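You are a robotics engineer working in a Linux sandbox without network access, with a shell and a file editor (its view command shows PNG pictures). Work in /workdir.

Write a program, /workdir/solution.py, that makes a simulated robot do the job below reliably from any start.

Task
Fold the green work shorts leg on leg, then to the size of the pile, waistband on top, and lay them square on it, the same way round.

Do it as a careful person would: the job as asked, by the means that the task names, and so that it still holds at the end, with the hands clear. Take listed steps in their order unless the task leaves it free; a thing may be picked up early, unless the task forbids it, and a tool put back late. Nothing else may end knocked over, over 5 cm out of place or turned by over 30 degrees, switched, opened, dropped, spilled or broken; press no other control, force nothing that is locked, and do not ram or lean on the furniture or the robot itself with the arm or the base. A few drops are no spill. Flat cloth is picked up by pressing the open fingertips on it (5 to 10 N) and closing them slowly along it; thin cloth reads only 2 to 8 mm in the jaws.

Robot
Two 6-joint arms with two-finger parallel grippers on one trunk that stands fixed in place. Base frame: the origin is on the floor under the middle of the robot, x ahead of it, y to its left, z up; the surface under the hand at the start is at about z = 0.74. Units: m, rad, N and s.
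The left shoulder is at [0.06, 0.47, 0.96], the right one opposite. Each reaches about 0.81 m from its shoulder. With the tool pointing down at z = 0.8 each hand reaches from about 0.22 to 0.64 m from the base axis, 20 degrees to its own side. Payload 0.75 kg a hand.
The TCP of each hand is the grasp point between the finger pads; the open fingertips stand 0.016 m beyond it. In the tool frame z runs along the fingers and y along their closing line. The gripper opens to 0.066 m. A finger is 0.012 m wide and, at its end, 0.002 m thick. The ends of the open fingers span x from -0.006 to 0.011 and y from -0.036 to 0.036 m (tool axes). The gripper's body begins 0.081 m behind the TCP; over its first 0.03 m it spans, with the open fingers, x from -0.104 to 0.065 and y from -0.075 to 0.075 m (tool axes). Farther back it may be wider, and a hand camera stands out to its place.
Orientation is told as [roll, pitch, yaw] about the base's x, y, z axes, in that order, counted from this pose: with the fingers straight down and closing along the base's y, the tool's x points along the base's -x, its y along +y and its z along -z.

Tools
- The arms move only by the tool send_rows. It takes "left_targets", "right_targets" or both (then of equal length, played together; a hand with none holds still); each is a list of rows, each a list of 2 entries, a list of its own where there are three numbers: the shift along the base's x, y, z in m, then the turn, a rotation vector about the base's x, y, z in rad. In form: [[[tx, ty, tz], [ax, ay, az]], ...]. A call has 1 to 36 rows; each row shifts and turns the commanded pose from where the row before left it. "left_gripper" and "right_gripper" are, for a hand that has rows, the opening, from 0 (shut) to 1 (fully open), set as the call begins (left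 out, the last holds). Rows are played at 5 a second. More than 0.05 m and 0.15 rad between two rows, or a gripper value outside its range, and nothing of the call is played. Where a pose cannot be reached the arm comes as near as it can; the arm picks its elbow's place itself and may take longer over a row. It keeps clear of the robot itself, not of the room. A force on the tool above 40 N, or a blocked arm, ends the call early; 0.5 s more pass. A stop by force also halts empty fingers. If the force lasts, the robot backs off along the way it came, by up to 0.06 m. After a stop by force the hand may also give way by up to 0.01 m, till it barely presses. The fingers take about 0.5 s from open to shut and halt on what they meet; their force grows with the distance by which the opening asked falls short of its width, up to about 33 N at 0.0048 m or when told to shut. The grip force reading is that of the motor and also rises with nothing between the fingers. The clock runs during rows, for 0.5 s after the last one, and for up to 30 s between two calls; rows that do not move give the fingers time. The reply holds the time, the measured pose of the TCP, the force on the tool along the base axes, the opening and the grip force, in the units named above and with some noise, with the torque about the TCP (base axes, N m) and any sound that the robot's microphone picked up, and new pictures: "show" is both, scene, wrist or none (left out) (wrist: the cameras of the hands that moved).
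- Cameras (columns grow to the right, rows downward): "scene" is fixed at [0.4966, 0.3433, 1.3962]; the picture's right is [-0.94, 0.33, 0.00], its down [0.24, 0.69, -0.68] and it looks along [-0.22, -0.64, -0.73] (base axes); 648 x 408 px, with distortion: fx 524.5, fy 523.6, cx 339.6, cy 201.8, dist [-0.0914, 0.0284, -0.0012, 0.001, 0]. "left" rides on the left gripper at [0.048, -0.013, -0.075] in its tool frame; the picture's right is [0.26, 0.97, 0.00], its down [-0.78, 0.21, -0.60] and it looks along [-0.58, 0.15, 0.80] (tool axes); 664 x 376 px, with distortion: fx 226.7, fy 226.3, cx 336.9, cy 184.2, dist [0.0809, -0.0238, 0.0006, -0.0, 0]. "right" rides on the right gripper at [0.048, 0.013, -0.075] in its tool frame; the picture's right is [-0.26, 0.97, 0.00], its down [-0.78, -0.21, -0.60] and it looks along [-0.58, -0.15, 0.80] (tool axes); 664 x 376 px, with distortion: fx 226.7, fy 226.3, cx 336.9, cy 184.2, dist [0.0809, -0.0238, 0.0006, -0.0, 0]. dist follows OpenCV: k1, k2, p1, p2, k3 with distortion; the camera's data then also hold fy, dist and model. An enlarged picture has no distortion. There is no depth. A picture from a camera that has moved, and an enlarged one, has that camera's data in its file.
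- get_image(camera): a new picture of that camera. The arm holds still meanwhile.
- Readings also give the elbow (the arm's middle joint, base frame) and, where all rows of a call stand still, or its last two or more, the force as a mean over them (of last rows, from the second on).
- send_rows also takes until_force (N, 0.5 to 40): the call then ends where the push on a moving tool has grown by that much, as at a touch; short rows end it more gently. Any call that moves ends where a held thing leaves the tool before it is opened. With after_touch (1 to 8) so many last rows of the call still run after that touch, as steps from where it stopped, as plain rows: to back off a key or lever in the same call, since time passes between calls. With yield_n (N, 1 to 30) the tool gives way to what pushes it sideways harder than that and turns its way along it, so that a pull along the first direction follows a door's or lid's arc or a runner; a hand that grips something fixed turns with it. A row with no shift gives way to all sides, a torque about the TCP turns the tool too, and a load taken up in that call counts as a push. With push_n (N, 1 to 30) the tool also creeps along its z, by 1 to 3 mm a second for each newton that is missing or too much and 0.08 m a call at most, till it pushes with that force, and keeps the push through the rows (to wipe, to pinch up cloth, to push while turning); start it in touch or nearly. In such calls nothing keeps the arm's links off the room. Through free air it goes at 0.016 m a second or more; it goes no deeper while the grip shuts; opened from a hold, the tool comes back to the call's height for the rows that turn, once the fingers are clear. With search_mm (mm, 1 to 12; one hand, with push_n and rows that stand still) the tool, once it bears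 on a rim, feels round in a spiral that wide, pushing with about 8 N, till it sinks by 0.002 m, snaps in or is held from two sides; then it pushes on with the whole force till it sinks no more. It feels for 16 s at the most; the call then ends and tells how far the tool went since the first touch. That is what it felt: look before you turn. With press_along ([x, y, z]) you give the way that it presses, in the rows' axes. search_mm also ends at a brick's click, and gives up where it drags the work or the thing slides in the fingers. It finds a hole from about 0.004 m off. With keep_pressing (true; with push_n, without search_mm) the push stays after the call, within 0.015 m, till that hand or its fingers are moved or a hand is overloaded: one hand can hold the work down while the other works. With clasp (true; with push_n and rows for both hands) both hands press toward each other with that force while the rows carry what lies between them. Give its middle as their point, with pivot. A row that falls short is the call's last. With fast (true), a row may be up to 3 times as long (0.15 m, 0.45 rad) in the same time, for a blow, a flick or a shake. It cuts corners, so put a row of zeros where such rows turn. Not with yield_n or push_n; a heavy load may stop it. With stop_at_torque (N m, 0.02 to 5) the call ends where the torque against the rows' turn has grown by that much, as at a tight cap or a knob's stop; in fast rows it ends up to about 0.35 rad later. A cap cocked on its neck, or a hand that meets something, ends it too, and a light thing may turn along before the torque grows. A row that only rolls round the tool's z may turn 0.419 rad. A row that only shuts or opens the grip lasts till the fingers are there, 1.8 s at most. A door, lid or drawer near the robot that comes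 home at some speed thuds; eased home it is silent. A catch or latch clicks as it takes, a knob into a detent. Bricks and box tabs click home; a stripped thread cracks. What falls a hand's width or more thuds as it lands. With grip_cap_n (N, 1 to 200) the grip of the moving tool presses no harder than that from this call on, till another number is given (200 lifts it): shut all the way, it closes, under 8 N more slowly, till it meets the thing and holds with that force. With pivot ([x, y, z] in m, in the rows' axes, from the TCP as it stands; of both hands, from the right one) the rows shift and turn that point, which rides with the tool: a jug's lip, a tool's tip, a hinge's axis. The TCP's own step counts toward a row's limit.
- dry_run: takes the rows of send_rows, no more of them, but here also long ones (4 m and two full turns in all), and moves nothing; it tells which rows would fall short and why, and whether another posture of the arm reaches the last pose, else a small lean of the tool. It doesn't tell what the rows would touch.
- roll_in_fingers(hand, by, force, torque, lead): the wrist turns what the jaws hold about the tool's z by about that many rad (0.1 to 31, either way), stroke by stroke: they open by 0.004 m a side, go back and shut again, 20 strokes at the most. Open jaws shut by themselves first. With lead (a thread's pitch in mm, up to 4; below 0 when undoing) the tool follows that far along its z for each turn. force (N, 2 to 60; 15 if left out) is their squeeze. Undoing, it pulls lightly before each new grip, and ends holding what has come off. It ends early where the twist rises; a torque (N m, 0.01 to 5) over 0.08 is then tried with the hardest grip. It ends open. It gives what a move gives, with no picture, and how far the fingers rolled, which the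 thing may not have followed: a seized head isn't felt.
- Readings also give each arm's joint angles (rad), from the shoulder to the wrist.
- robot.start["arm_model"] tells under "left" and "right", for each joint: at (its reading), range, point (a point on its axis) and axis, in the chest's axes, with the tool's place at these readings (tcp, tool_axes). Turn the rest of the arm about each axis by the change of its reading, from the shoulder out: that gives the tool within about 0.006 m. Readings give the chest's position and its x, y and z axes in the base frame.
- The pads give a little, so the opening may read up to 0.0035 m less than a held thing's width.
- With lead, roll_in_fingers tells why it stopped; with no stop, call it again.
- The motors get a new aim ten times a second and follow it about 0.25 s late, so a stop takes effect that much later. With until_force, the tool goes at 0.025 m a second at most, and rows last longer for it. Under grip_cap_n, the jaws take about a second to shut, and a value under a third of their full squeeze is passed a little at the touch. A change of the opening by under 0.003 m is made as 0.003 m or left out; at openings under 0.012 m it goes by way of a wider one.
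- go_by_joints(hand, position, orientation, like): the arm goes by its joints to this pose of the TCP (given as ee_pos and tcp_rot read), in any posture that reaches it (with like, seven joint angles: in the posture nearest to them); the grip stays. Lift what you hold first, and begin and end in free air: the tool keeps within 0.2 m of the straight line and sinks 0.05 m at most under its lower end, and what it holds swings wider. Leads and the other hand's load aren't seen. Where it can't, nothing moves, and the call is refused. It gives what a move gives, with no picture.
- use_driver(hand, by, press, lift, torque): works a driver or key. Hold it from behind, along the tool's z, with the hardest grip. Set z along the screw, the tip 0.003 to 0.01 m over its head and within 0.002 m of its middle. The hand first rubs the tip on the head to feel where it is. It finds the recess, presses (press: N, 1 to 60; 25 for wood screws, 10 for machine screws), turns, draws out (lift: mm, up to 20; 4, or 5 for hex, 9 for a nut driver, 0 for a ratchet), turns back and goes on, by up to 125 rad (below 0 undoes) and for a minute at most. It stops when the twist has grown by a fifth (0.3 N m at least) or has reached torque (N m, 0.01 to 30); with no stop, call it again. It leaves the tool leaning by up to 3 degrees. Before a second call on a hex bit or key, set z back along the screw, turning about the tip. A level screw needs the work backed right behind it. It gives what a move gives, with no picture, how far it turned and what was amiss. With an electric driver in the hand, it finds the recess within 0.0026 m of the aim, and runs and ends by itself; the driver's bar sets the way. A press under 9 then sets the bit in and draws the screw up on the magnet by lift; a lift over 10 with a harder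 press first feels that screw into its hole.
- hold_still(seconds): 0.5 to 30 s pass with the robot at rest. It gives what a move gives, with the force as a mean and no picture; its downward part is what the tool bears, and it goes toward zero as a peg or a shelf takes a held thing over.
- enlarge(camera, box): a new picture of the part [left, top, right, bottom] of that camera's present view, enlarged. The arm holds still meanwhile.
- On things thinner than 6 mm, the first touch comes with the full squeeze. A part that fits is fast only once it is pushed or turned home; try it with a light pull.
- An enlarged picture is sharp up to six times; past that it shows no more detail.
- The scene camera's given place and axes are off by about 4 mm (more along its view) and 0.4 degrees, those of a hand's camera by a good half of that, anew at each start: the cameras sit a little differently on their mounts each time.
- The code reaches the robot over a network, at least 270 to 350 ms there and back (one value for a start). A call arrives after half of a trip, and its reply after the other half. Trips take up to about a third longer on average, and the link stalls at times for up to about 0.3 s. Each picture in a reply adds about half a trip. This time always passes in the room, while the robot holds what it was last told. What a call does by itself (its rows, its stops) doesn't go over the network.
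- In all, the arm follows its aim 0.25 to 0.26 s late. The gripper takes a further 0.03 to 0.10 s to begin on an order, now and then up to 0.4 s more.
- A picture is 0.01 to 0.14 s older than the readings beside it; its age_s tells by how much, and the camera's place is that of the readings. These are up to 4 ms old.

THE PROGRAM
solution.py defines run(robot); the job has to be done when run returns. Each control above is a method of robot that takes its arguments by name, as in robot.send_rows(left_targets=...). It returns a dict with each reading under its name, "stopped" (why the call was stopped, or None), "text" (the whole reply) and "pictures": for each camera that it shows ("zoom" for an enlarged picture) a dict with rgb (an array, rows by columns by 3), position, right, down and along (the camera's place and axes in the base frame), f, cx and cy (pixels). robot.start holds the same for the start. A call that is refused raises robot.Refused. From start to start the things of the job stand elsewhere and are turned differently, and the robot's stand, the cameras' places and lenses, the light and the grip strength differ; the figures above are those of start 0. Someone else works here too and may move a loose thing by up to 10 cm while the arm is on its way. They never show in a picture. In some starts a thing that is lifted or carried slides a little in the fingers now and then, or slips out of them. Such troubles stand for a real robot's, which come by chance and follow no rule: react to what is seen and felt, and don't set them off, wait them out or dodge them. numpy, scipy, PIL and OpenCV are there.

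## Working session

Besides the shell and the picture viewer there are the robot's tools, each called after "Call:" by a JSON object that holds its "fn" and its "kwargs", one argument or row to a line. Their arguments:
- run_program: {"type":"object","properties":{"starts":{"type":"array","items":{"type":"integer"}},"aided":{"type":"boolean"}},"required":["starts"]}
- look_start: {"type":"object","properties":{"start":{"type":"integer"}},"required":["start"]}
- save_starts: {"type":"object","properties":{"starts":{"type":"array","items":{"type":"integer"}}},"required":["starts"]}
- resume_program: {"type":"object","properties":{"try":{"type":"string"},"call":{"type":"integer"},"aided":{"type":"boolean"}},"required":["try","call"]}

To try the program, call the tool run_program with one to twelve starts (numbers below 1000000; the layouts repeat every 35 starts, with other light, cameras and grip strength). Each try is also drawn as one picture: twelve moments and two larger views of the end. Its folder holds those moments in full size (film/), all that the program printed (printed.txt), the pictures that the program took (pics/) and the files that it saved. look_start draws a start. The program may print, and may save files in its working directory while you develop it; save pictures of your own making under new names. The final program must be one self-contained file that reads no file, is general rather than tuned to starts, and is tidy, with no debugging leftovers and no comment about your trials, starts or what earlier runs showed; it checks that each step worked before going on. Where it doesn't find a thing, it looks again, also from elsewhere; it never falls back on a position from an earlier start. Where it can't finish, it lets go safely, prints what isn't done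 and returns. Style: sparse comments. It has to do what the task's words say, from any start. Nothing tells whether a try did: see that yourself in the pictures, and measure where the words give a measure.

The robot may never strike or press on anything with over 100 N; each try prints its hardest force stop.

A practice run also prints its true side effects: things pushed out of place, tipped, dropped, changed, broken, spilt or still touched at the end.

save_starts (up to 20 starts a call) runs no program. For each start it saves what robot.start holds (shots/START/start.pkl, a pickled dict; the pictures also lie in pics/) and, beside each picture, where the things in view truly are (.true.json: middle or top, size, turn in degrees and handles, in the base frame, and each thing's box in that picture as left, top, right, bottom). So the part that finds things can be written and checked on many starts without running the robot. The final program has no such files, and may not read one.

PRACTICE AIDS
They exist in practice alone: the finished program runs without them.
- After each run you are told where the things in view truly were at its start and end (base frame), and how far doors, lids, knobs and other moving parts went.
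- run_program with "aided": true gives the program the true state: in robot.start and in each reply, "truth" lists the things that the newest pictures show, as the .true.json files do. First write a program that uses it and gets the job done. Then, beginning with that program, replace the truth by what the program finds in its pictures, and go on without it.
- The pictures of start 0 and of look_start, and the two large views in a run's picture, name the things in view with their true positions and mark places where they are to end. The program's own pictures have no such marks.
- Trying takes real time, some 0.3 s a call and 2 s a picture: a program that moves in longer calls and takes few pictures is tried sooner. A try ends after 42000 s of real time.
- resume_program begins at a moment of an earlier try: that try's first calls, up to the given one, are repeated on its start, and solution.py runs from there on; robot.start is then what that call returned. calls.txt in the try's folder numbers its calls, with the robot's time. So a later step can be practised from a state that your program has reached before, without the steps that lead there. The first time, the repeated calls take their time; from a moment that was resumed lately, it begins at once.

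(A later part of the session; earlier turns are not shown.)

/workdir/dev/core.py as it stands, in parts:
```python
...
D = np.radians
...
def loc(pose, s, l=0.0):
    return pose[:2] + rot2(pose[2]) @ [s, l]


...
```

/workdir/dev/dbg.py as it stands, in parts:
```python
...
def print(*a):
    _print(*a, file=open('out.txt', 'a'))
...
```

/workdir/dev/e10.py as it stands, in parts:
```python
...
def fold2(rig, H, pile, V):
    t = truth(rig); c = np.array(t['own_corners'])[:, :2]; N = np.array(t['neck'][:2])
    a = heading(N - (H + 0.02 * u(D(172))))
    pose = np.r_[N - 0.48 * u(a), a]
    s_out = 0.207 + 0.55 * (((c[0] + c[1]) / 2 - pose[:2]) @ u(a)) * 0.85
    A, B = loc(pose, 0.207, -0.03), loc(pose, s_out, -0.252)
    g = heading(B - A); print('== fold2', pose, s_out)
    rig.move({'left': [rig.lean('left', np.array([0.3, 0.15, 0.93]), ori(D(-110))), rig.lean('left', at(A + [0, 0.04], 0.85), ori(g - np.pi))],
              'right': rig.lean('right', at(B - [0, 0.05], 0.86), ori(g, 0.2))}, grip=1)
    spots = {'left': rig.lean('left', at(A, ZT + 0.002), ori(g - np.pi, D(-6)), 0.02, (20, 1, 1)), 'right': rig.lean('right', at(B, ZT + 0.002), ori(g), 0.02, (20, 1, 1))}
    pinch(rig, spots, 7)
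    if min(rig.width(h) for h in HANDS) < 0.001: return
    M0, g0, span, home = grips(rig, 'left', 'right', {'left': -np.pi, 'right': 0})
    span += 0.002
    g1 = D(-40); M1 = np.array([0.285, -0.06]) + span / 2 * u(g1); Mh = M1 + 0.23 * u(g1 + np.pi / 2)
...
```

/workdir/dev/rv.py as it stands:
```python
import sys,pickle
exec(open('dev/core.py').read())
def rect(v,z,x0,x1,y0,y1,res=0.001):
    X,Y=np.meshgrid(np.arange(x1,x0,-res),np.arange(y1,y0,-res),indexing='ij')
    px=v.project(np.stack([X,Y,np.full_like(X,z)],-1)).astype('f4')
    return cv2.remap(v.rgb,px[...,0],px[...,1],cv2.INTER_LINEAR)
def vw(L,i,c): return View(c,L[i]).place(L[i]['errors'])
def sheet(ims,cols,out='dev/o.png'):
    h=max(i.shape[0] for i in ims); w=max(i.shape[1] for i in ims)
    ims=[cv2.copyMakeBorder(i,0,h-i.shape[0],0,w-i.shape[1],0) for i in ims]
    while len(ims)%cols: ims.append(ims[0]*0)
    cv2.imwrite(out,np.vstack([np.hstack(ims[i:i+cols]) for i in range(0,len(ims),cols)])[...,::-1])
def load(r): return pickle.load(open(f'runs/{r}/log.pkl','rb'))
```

```bash
cd /workdir; cat > /tmp/a.py <<'E'
exec(open('dev/rv.py').read())
import re
A=[];B=[]
for s in (1,36,71,106,141,176,211,246,281,316,351,386):
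    r=f'015_start{s}'; L=load(r); txt=open(f'runs/{r}/out.txt').read()
    T=txt.split('\n')
    ws=[(m.group(1),m.group(2)) for m in re.finditer(r'== (hem|lifted) (\S+)',txt)]
    i=int(re.findall(r'\[(\d+) ',txt[:txt.index('== fold2')])[-1])-1
    print(s,T[0],ws,'w2',L[min(i+7,len(L)-1)]['left_width'],L[min(i+7,len(L)-1)]['right_width'],[l[:14]+l[l.index('(row'):][:70] if '(row' in l else l[:150] for l in T if l.startswith('[') and ('reach' in l or len(l)>60)])
    a=rect(vw(L,i,'right'),0.748,0.19,0.62,-0.3,0.32,0.0015); b=rect(vw(L,i,'scene'),0.748,0.19,0.62,-0.3,0.32,0.0015)
    c=rect(vw(L,len(L)-1,'right'),0.78,0.15,0.58,-0.72,-0.22,0.0015).copy()
    pile=np.array([0.356,-0.491,D(8)])
    Pp=np.array([loc(pile,x*0.139,y*0.1585) for x,y in ((1,1),(1,-1),(-1,-1),(-1,1))])
    cv2.polylines(c,[np.int32(np.c_[(-0.22-Pp[:,1]),(0.58-Pp[:,0])]/0.0015)],True,(255,0,0),1)
    im=np.hstack([b,c]); cv2.putText(im,str(s),(5,20),0,0.7,(255,255,0),2); A.append(im)
sheet([np.clip(i*1.3,0,255).astype('u1') for i in A],3)
E
python3 /tmp/a.py
```

```text
1 {'kind': 'close', 'way': 'side', 'o': 0.7, 'to': 0} [('hem', '0.0044'), ('lifted', '0.0042')] w2 0.0065 0.0039 []
36 {'kind': 'close', 'way': 'side', 'o': 1.0, 'to': 0} [('hem', '0.0038'), ('lifted', '0.0038')] w2 0.0078 0.0 []
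71 {'kind': 'close', 'way': 'side', 'o': 0.55, 'to': 0.25} [('hem', '0.0043'), ('lifted', '0.0036')] w2 0.0068 0.002 ["[15 overlap<fold1] t=29.3 wall=622 stopped in row 1 (right hand): the held thing left the tool; the commanded pose is now the measured one ['stopped i"]
106 {'kind': 'close', 'way': 'pleat', 'o': 0.7, 'to': 0.45} [('hem', '0.0035'), ('lifted', '0.0028')] w2 0.007 0.0077 []
141 {'kind': 'close', 'way': 'pleat', 'o': 0.7, 'to': 0.1} [('hem', '0.0042'), ('lifted', '0.0038')] w2 0.0066 0.0035 []
176 {'kind': 'carry', 'way': 'side', 'o': 0.7} [('hem', '0.0109'), ('lifted', '0.0039')] w2 0.0062 0.0042 ['[29 hover<pinc(row 4: the arm would meet the other arm; short by 0.01 m and 0.0 rad)', "[31 level<pinch] t=68.9 wall=1896  ['the left wrist leant on something, up to 6 N', 'stops so far: 1']", "[32 level<pinch] t=70.2 wall=1944  ['the right forearm leant on something, up to 15 N', 'stops so far: 1']", "[33 stay<pinch] t=76.0 wall=2246  ['the right forearm leant on something, up to 15 N', 'stops so far: 1']", "[34 fold2<run] t=79.2 wall=2360  ['the right forearm leant on something, up to 17 N', 'stops so far: 1']"]
211 {'kind': 'carry', 'way': 'side', 'o': 0.55} [('hem', '0.0055'), ('lifted', '0.0052')] w2 0.003 0.0041 ['[30 hover<pinc(row 3: the arm would meet the other arm; short by 0.005 m and 0.035 r', "[32 level<pinch] t=70.5 wall=1784  ['the left wrist leant on something, up to 21 N']", "[33 level<pinch] t=71.8 wall=1837  ['the left wrist leant on something, up to 25 N']", "[34 stay<pinch] t=74.4 wall=1961  ['the left wrist leant on something, up to 22 N']", "[35 fold2<run] t=77.7 wall=2104  ['the right forearm leant on something, up to 20 N']"]
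246 {'kind': 'carry', 'way': 'pleat', 'o': 0.7} [('hem', '0.0041'), ('lifted', '0.0034')] w2 0.0051 0.0071 []
281 {'kind': 'carry', 'way': 'pleat', 'o': 0.55} [('hem', '0.0037'), ('lifted', '0.0019')] w2 0.004 0.0062 ['[29 hover<pinc(row 3: the arm would meet the other arm; short by 0.01 m and 0.0 rad)', "[32 level<pinch] t=78.3 wall=1922  ['the right forearm leant on something, up to 8 N']", "[33 stay<pinch] t=81.2 wall=2076  ['the left wrist leant on something, up to 8 N']", "[34 fold2<run] t=84.3 wall=2214  ['the left wrist leant on something, up to 8 N']"]
316 {'kind': 'push', 'way': 'side', 'o': 0.7, 'c': 0.14} [('hem', '0.0025'), ('lifted', '0.0023')] w2 0.0065 0.0041 []
351 {'kind': 'push', 'way': 'pleat', 'o': 0.7, 'c': 0.125} [('hem', '0.0037'), ('lifted', '0.0035')] w2 0.0059 0.0022 ['[24 hover<pinc(row 3: the arm would meet the other arm; short by 0.009 m and 0.0 rad', "[27 level<pinch] t=65.4 wall=1615  ['the left wrist leant on something, up to 7 N']", "[28 stay<pinch] t=68.4 wall=1749  ['the left wrist leant on something, up to 7 N']"]
386 {'kind': 'push', 'way': 'side', 'o': 1.0, 'c': 0.11} [('hem', '0.0045'), ('lifted', '0.0042')] w2 0.0067 0.0053 []
```

View /workdir/dev/o.png

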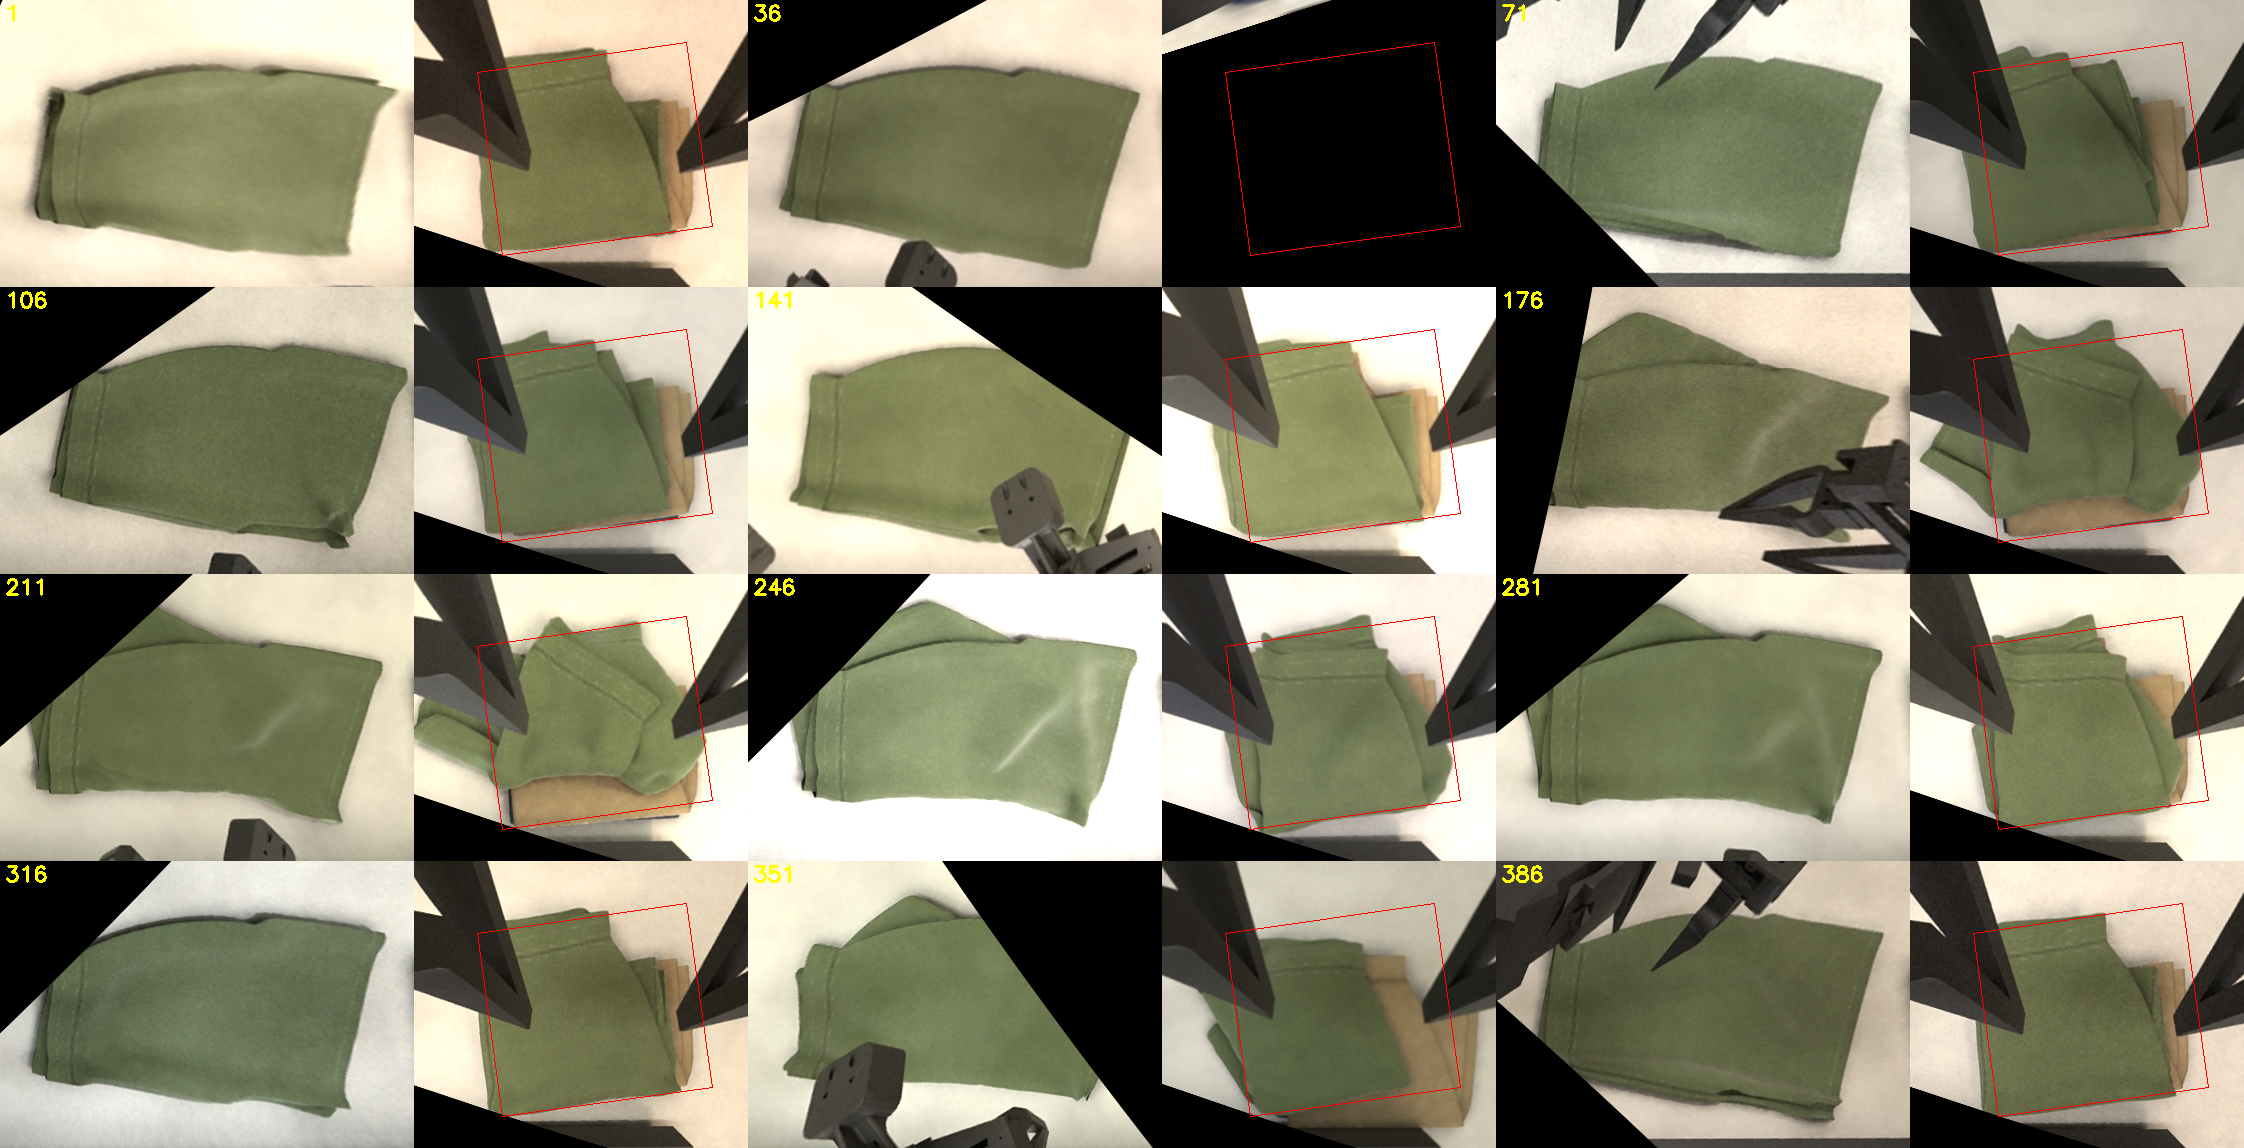

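```bash
cd /workdir; ls; ls dev; wc -l dev/*.py; cat dev/core.py
```

```text
dev
pics
runs
shots
solution.py
start0
build.py
cal.py
common.py
core.py
dbg.py
e1.py
e10.py
e2.py
e3.py
e4.py
e5.py
e6.py
e7.py
e8.py
e9.py
fake.py
ik.py
lib0.py
lib1.py
mont.py
o.png
o2.png
queue
rig.py
rv.py
sheet.py
sheet0.png
sheet1.png
sheet2.png
sheet2.py
tr.py
vis.py
z.py
    3 dev/build.py
   32 dev/cal.py
   43 dev/common.py
  295 dev/core.py
   35 dev/dbg.py
   28 dev/e1.py
  130 dev/e10.py
   40 dev/e2.py
   33 dev/e3.py
   64 dev/e4.py
  121 dev/e5.py
   17 dev/e6.py
  125 dev/e7.py
   82 dev/e8.py
   54 dev/e9.py
   29 dev/fake.py
   24 dev/ik.py
  113 dev/lib0.py
  152 dev/lib1.py
    8 dev/mont.py
  102 dev/rig.py
   13 dev/rv.py
   19 dev/sheet.py
    8 dev/sheet2.py
   14 dev/tr.py
   90 dev/vis.py
   22 dev/z.py
 1696 total
import numpy as np
import cv2
from scipy.spatial import cKDTree
from scipy.spatial.transform import Rotation as Rot

HANDS = ('left', 'right')
SHOULDER = {'left': np.array([0.06, 0.47, 0.96]), 'right': np.array([0.06, -0.47, 0.96])}
UPPER, FORE, HAND, CRANK = 0.3059, 0.300, 0.1997, 0.1974
DOWN = np.diag([-1.0, 1.0, -1.0])
TIP = np.array([0.0025, 0, 0.016])
HULL = np.array([(x, y, z) for x, w, z in [(0.065, 0.035, -0.081), (0.035, 0.075, -0.081), (-0.035, 0.075, -0.081),
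                                           (-0.104, 0.03, -0.081), (0.02, 0.055, -0.04), (0.04, 0.05, -0.15)] for y in (w, -w)])
TURNS = np.stack(np.meshgrid(*[np.linspace(-1, 1, 15)] * 2, [0.0]), -1).reshape(-1, 3)
ZT = 0.742
Z = np.array([0, 0, 1.0])
D = np.radians


# ---------------------------------------------------------------- geometry

def u(a):
    return np.array([np.cos(a), np.sin(a)])


def at(xy, z):
    return np.array([xy[0], xy[1], z])


def rot2(a):
    return np.array([[np.cos(a), -np.sin(a)], [np.sin(a), np.cos(a)]])


def turn(v):
    return Rot.from_rotvec(v).as_matrix()


def between(A, B):
    return Rot.from_matrix(B @ A.T).as_rotvec()


def heading(v):
    return np.arctan2(v[1], v[0])


def wrap(a):
    return (a + np.pi) % (2 * np.pi) - np.pi


def ori(yaw=0.0, pitch=0.0, roll=0.0):
    """Tool axes; pitch leans the fingers toward the heading, roll to its left."""
    return Rot.from_euler('ZXY', [yaw, roll, -pitch]).as_matrix() @ DOWN


def posture(hand, tip, R):
    """Wrist distance, azimuth and the slopes of upper arm and forearm."""
    w = tip - R @ TIP - HAND * R[..., 2] - SHOULDER[hand]
    r = np.hypot(w[..., 0], w[..., 1])
    d = np.hypot(r, w[..., 2])
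    upper = np.arctan2(r, w[..., 2]) - np.arccos(np.minimum(1.0, (UPPER**2 + d * d - FORE**2) / (2 * UPPER * d)))
    fore = np.arctan2(r - UPPER * np.sin(upper), w[..., 2] - UPPER * np.cos(upper))
    return d, np.arctan2(w[..., 1], w[..., 0]), upper, fore


def strain(hand, tip, R, sink=0.0):
    """How far a pose exceeds the arm's range or meets the table or the robot's plate."""
    d, az, upper, fore = posture(hand, tip - sink * Z, R)
    ca, sa, cb, sb = np.cos(az), np.sin(az), np.cos(fore), np.sin(fore)
    B = np.moveaxis(np.array([[sb * ca, sb * sa, cb], [-sa, ca, 0 * ca], [cb * ca, cb * sa, -sb]]), (0, 1), (-2, -1)) @ R
    q5 = np.arctan2(B[..., 1, 2], B[..., 2, 2])
    q6 = np.arccos(np.clip(B[..., 0, 2], -1, 1))
    ax = B[..., 1, :] * np.cos(q5)[..., None] - B[..., 2, :] * np.sin(q5)[..., None]
    q7 = np.arctan2(-ax[..., 0], ax[..., 1])
    hull = tip + (HULL - TIP) @ np.swapaxes(R, -1, -2)
    return np.maximum([d - 0.588, 0.1 * (upper - CRANK - 1.17), 0.1 * (abs(q5) - 1.3), 0.1 * (0.45 - q6), 0.1 * (q6 - 2.1),
                       0.1 * (abs(q7) - 2.8), ZT + 0.015 - hull[..., 2].min(-1),
                       np.minimum(0.183 - hull[..., 0], 0.845 - hull[..., 2]).max(-1)], 0)


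def hinges(hand, tip, R, point):
    """Turn and shift at a point of the hand per unit of each joint's and the base's error."""
    _, az, upper, fore = posture(hand, tip, R)
    side = at(u(az + np.pi / 2), 0)
    along = at(np.sin(fore) * u(az), np.cos(fore))
    bend = np.cross(along, R[:, 2])
    A = np.array([Z, side, side, along, bend / np.linalg.norm(bend), R[:, 2]])
    S = SHOULDER[hand]
    P = np.array([S, S, S + UPPER * at(np.sin(upper) * u(az), np.cos(upper))] + [tip - R @ TIP] * 3)
    return np.block([[A.T, np.zeros((3, 3))], [np.cross(A, point - P).T, np.eye(3)]])


def tool(reading, hand):
    R = Rot.from_euler('xyz', reading[hand + '_tcp_rot']).as_matrix() @ DOWN
    return reading[hand + '_ee_pos'] + R @ TIP, R


# ---------------------------------------------------------------- pictures

class View:
    """A picture with its camera; `place` applies the calibration."""

    def __init__(self, camera, reading):
        pic = reading['pictures'][camera]
        self.camera, self.rgb = camera, pic['rgb']
        self.K = np.array([[pic['f'], 0, pic['cx']], [0, pic.get('fy', pic['f']), pic['cy']], [0, 0, 1]])
        self.dist = np.array(pic.get('dist', np.zeros(5)), float)
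        self.o = self.o0 = np.array(pic['position'], float)
        self.A = self.A0 = np.array([pic['right'], pic['down'], pic['along']], float).T
        self.J = np.zeros((6, len(SPREAD)))
        if camera == 'scene':
            self.J[:, 30:] = np.eye(6)
        else:
            k = 15 * HANDS.index(camera)
            self.J[:, k:k + 9] = hinges(camera, *tool(reading, camera), self.o0)
            self.J[:, k + 9:k + 15] = np.kron(np.eye(2), self.A0)

    def place(self, errors):
        e = self.J @ errors
        self.o, self.A = self.o0 + e[3:], turn(e[:3]) @ self.A0
        return self

    def local(self, px):
        n = cv2.undistortPoints(np.asarray(px, float).reshape(-1, 1, 2), self.K, self.dist).reshape(-1, 2)
        return np.c_[n, np.ones(len(n))]

    def hit(self, local, z):
        d = local @ self.A.T
        return self.o[:2] + d[:, :2] * ((z - self.o[2]) / np.minimum(d[:, 2], -1e-3))[:, None]

    def project(self, P):
        c = (np.asarray(P, float) - self.o) @ self.A
        depth = np.maximum(c[..., 2], 0.01)
        x, y = c[..., 0] / depth, c[..., 1] / depth
        k1, k2, p1, p2, _ = self.dist
        r2 = x * x + y * y
        s = 1 + k1 * r2 + k2 * r2 * r2
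        px = np.stack([x * s + 2 * p1 * x * y + p2 * (r2 + 2 * x * x), y * s + p1 * (r2 + 2 * y * y) + 2 * p2 * x * y], -1)
        px = px * self.K.diagonal()[:2] + self.K[:2, 2]
        px[(c[..., 2] < 0.01) | (r2 > 3.2)] = -99
        return px

    def inside(self, px, margin=0):
        h, w = self.rgb.shape[:2]
        return (px[..., 0] >= margin) & (px[..., 1] >= margin) & (px[..., 0] < w - 1 - margin) & (px[..., 1] < h - 1 - margin)

    def sample(self, image, px):
        h, w = image.shape[:2]
        return image[np.clip(np.rint(px[..., 1]).astype(int), 0, h - 1), np.clip(np.rint(px[..., 0]).astype(int), 0, w - 1)]

    def white(self):
        """The colour cast, from the brightest part of the table."""
        P = np.stack(np.meshgrid(np.arange(0.22, 0.78, 0.006), np.arange(-0.72, 0.5, 0.006), [ZT]), -1).reshape(-1, 3)
        px = self.project(P)
        c = self.sample(cv2.blur(self.rgb, (3, 3)), px[self.inside(px)]).astype(float)
        c = c[c.max(1) < 253] if (c.max(1) < 253).mean() > 0.5 else c
        w = np.log(np.median(c[c.min(1) >= np.percentile(c.min(1), 92)], 0) + 2)
        return w - w[1]

    def segment(self, white):
        L = np.log(cv2.GaussianBlur(self.rgb.astype('f4'), (0, 0), 1.0) + 2) - white.astype('f4')
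        self.light, g, y = L[..., 1], L[..., 1] - L[..., 0], L[..., 1] - L[..., 2]
        self.green = clean((g > 0.035) & (y > 0.13) & (g + 0.6 * y > 0.15) & (g < 0.3) & (self.light > 3.2))
        self.rim = self.outline(self.green)
        return self

    def outline(self, mask, count=200):
        """Rays through the mask's edge against a lighter ground, and one pixel farther out."""
        pts, normals = [np.zeros((0, 2))], [np.zeros((0, 2))]
        k = np.arange(-5, 5.1, 0.5)
        for c in cv2.findContours(mask, cv2.RETR_LIST, cv2.CHAIN_APPROX_NONE)[0]:
            c = c[:, 0].astype(float)
            if len(c) < 50:
                continue
            t = np.roll(c, -3, 0) - np.roll(c, 3, 0)
            n = np.c_[-t[:, 1], t[:, 0]] / np.maximum(np.linalg.norm(t, axis=1), 1e-6)[:, None]
            q = (c[:, None] + k[None, :, None] * n[:, None]).astype('f4')
            across = cv2.remap(self.light, q[..., 0], q[..., 1], cv2.INTER_LINEAR, borderMode=cv2.BORDER_REPLICATE)
            ok = self.inside(c, 6) & (across[:, -3:].mean(1) > across[:, :3].mean(1) + 0.2)
            slope = np.maximum(np.diff(np.exp(across), axis=1), 0)**2 + 1e-9
            pts.append((c + ((slope * (k[1:] - 0.25)).sum(1) / slope.sum(1))[:, None] * n)[ok])
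            normals.append(n[ok])
        pts, normals = np.vstack(pts), np.vstack(normals)
        step = max(3, len(pts) // count)
        if len(pts) < 30:
            return np.zeros((0, 3)), np.zeros((0, 3))
        return self.local(pts[::step]), self.local((pts + normals)[::step])

    def edges(self, rim, z):
        """Edge points on the level z, their outward normals and the size of a pixel there."""
        g = self.hit(rim[0], z)
        n = self.hit(rim[1], z) - g
        size = np.linalg.norm(n, axis=1) + 1e-9
        return g, n / size[:, None], size


def clean(mask, k=5):
    disc = cv2.getStructuringElement(cv2.MORPH_ELLIPSE, (k, k))
    return cv2.morphologyEx(cv2.morphologyEx(mask.astype('u1'), cv2.MORPH_OPEN, disc), cv2.MORPH_CLOSE, np.ones((3, 3), 'u1'))


class Shape:
    def __init__(self, polygon):
        self.polygon = np.asarray(polygon, float)
        sign = np.sign(cv2.contourArea(self.polygon.astype('f4'), True))
        P, N = [], []
        for a, b in zip(self.polygon, np.roll(self.polygon, -1, 0)):
            length = np.linalg.norm(b - a)
            k = int(length / 0.002) + 1
            P.append(a + (b - a) * ((np.arange(k) + 0.5) / k)[:, None])
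            N.append(np.tile(sign * np.array([b[1] - a[1], a[0] - b[0]]) / length, (k, 1)))
        self.P, self.N = np.vstack(P), np.vstack(N)
        self.tree = cKDTree(np.c_[self.P, 0.02 * self.N])

    def match(self, pose, g, n):
        """Nearest like-facing outline points: their distance, the offset along their normals, the normals."""
        R = rot2(pose[2])
        p = (g - pose[:2]) @ R
        gap, i = self.tree.query(np.c_[p, 0.02 * n @ R])
        return gap, ((p - self.P[i]) * self.N[i]).sum(1), self.N[i] @ R.T


def loc(pose, s, l=0.0):
    return pose[:2] + rot2(pose[2]) @ [s, l]


# Half of the shorts' outline, from the hem line toward the waist and from the centre seam outward.
HALF = np.array([(0.188, 0), (0.185, 0.006), (0.175, 0.0125), (0.16, 0.017), (-0.002, 0.034), (-0.003, 0.321), (0.16, 0.306),
                 (0.175, 0.302), (0.19, 0.29), (0.21, 0.289), (0.26, 0.28), (0.3, 0.2695), (0.34, 0.255), (0.38, 0.237),
                 (0.41, 0.221), (0.44, 0.204), (0.48, 0.204), (0.48, 0)])
FLAT = Shape(np.vstack([HALF, HALF[-2:0:-1] * [1, -1]]))

# Likely errors: per arm six joints, the base and the camera's mount; then the scene camera.
MOUNT = [0.004] * 3 + [0.002] * 3
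SPREAD = np.array(([0.005, 0.006, 0.008, 0.048, 0.025, 0.05] + [0.004] * 3 + MOUNT) * 2 + [0.007] * 3 + [0.004] * 3)


def calibrate(looks, poses, errors, scales=(0.03, 0.02, 0.012, 0.008, 0.005, 0.003, 0.002, 0.002, 0.002)):
    """Fits the arms' and cameras' errors and the flat shorts' pose at each look to all their outlines."""
    m, poses = len(SPREAD), np.array(poses, float)
    size = m + poses.size
    for scale in scales:
        H, b = np.zeros((size, size)), np.zeros(size)
        H[:m, :m], b[:m] = np.diag(SPREAD**-2), -errors / SPREAD**2
        H[m:, m:] = np.eye(poses.size) * 100
        for i, views in enumerate(looks):
            own = slice(m + 3 * i, m + 3 * i + 3)
            for view in views:
                g, n, pixel = view.place(errors).edges(view.rim, ZT - 0.001)
                gap, r, N = FLAT.match(poses[i], g, n)
                sigma = np.hypot(0.7 * pixel, 0.001)
                w = (gap < 0.02 + 3 * scale) * (pixel < 0.01) / (5 * sigma)**2 / (1 + (r / np.maximum(scale, sigma))**2)
                ray = np.c_[g - view.o[:2], np.full(len(g), ZT - view.o[2])]
                lift = np.c_[N, -(N * ray[:, :2]).sum(1) / ray[:, 2]]
                arm = g - poses[i, :2]
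                G = np.zeros((len(g), size))
                G[:, :m] = np.c_[np.cross(ray, lift), lift] @ view.J
                G[:, own] = np.c_[-N, N[:, 0] * arm[:, 1] - N[:, 1] * arm[:, 0]]
                H += G.T @ (w[:, None] * G)
                b -= G.T @ (w * r)
            if i:
                G = np.zeros((3, size))
                G[:, own], G[:, own.start - 3:own.start] = np.eye(3), -np.eye(3)
                r = poses[i] - poses[i - 1]
                w = np.array([1, 1, 0.1]) / 0.0005**2 / (1 + (np.linalg.norm(r * [1, 1, 0.3]) / (0.5 * scale))**4)
                H += G.T @ (w[:, None] * G)
                b -= G.T @ (w * r)
        step = np.linalg.solve(H, b)
        errors, poses = errors + step[:m], poses + step[m:].reshape(-1, 3)
    return errors, poses


def locate(shape, views, z, guess, span=(0.15, 0.15, 0.3), part='rim'):
    """The pose of a flat shape that suits the views' edges best, and the share of the edges that lie on it."""
    g, n, pixel = (np.concatenate(x) for x in zip(*[v.edges(getattr(v, part), z) for v in views]))
    keep = (pixel < 0.008) & (np.linalg.norm(g - guess[:2], axis=1) < 0.6 + span[0])
    g, n, pixel = g[keep], n[keep], pixel[keep]
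    if len(g) < 20:
        return np.array(guess, float), 0.0
    best = []
    few = slice(None, None, max(1, len(g) // 120))
    for da in np.arange(-span[2], span[2] + 0.01, 0.1):
        R = rot2(guess[2] + da)
        i, j = np.nonzero(n[few] @ R @ shape.N[::3].T > 0.93)
        votes = g[few][i] - shape.P[::3][j] @ R.T - guess[:2]
        bins = [np.arange(-s - 0.03, s + 0.031, 0.01) for s in span[:2]]
        count = cv2.GaussianBlur(np.histogram2d(*votes.T, bins)[0], (0, 0), 1.0)
        a, b = np.unravel_index(count.argmax(), count.shape)
        best.append((count[a, b], bins[0][a] + 0.005, bins[1][b] + 0.005, da))
    pose = guess + np.array(max(best)[1:])
    for scale in (0.02, 0.012, 0.008, 0.005, 0.004, 0.003):
        gap, r, N = shape.match(pose, g, n)
        w = (gap < 0.02 + 3 * scale) / (1 + (r / scale)**2) / np.hypot(pixel, 0.002)**2
        arm = g - pose[:2]
        G = np.c_[N, N[:, 1] * arm[:, 0] - N[:, 0] * arm[:, 1]]
        pose = pose + np.linalg.solve(G.T @ (w[:, None] * G) + 1e3 * np.eye(3), G.T @ (w * r))
    return pose, np.mean((gap < 0.025) & (abs(r) < 0.008))
```

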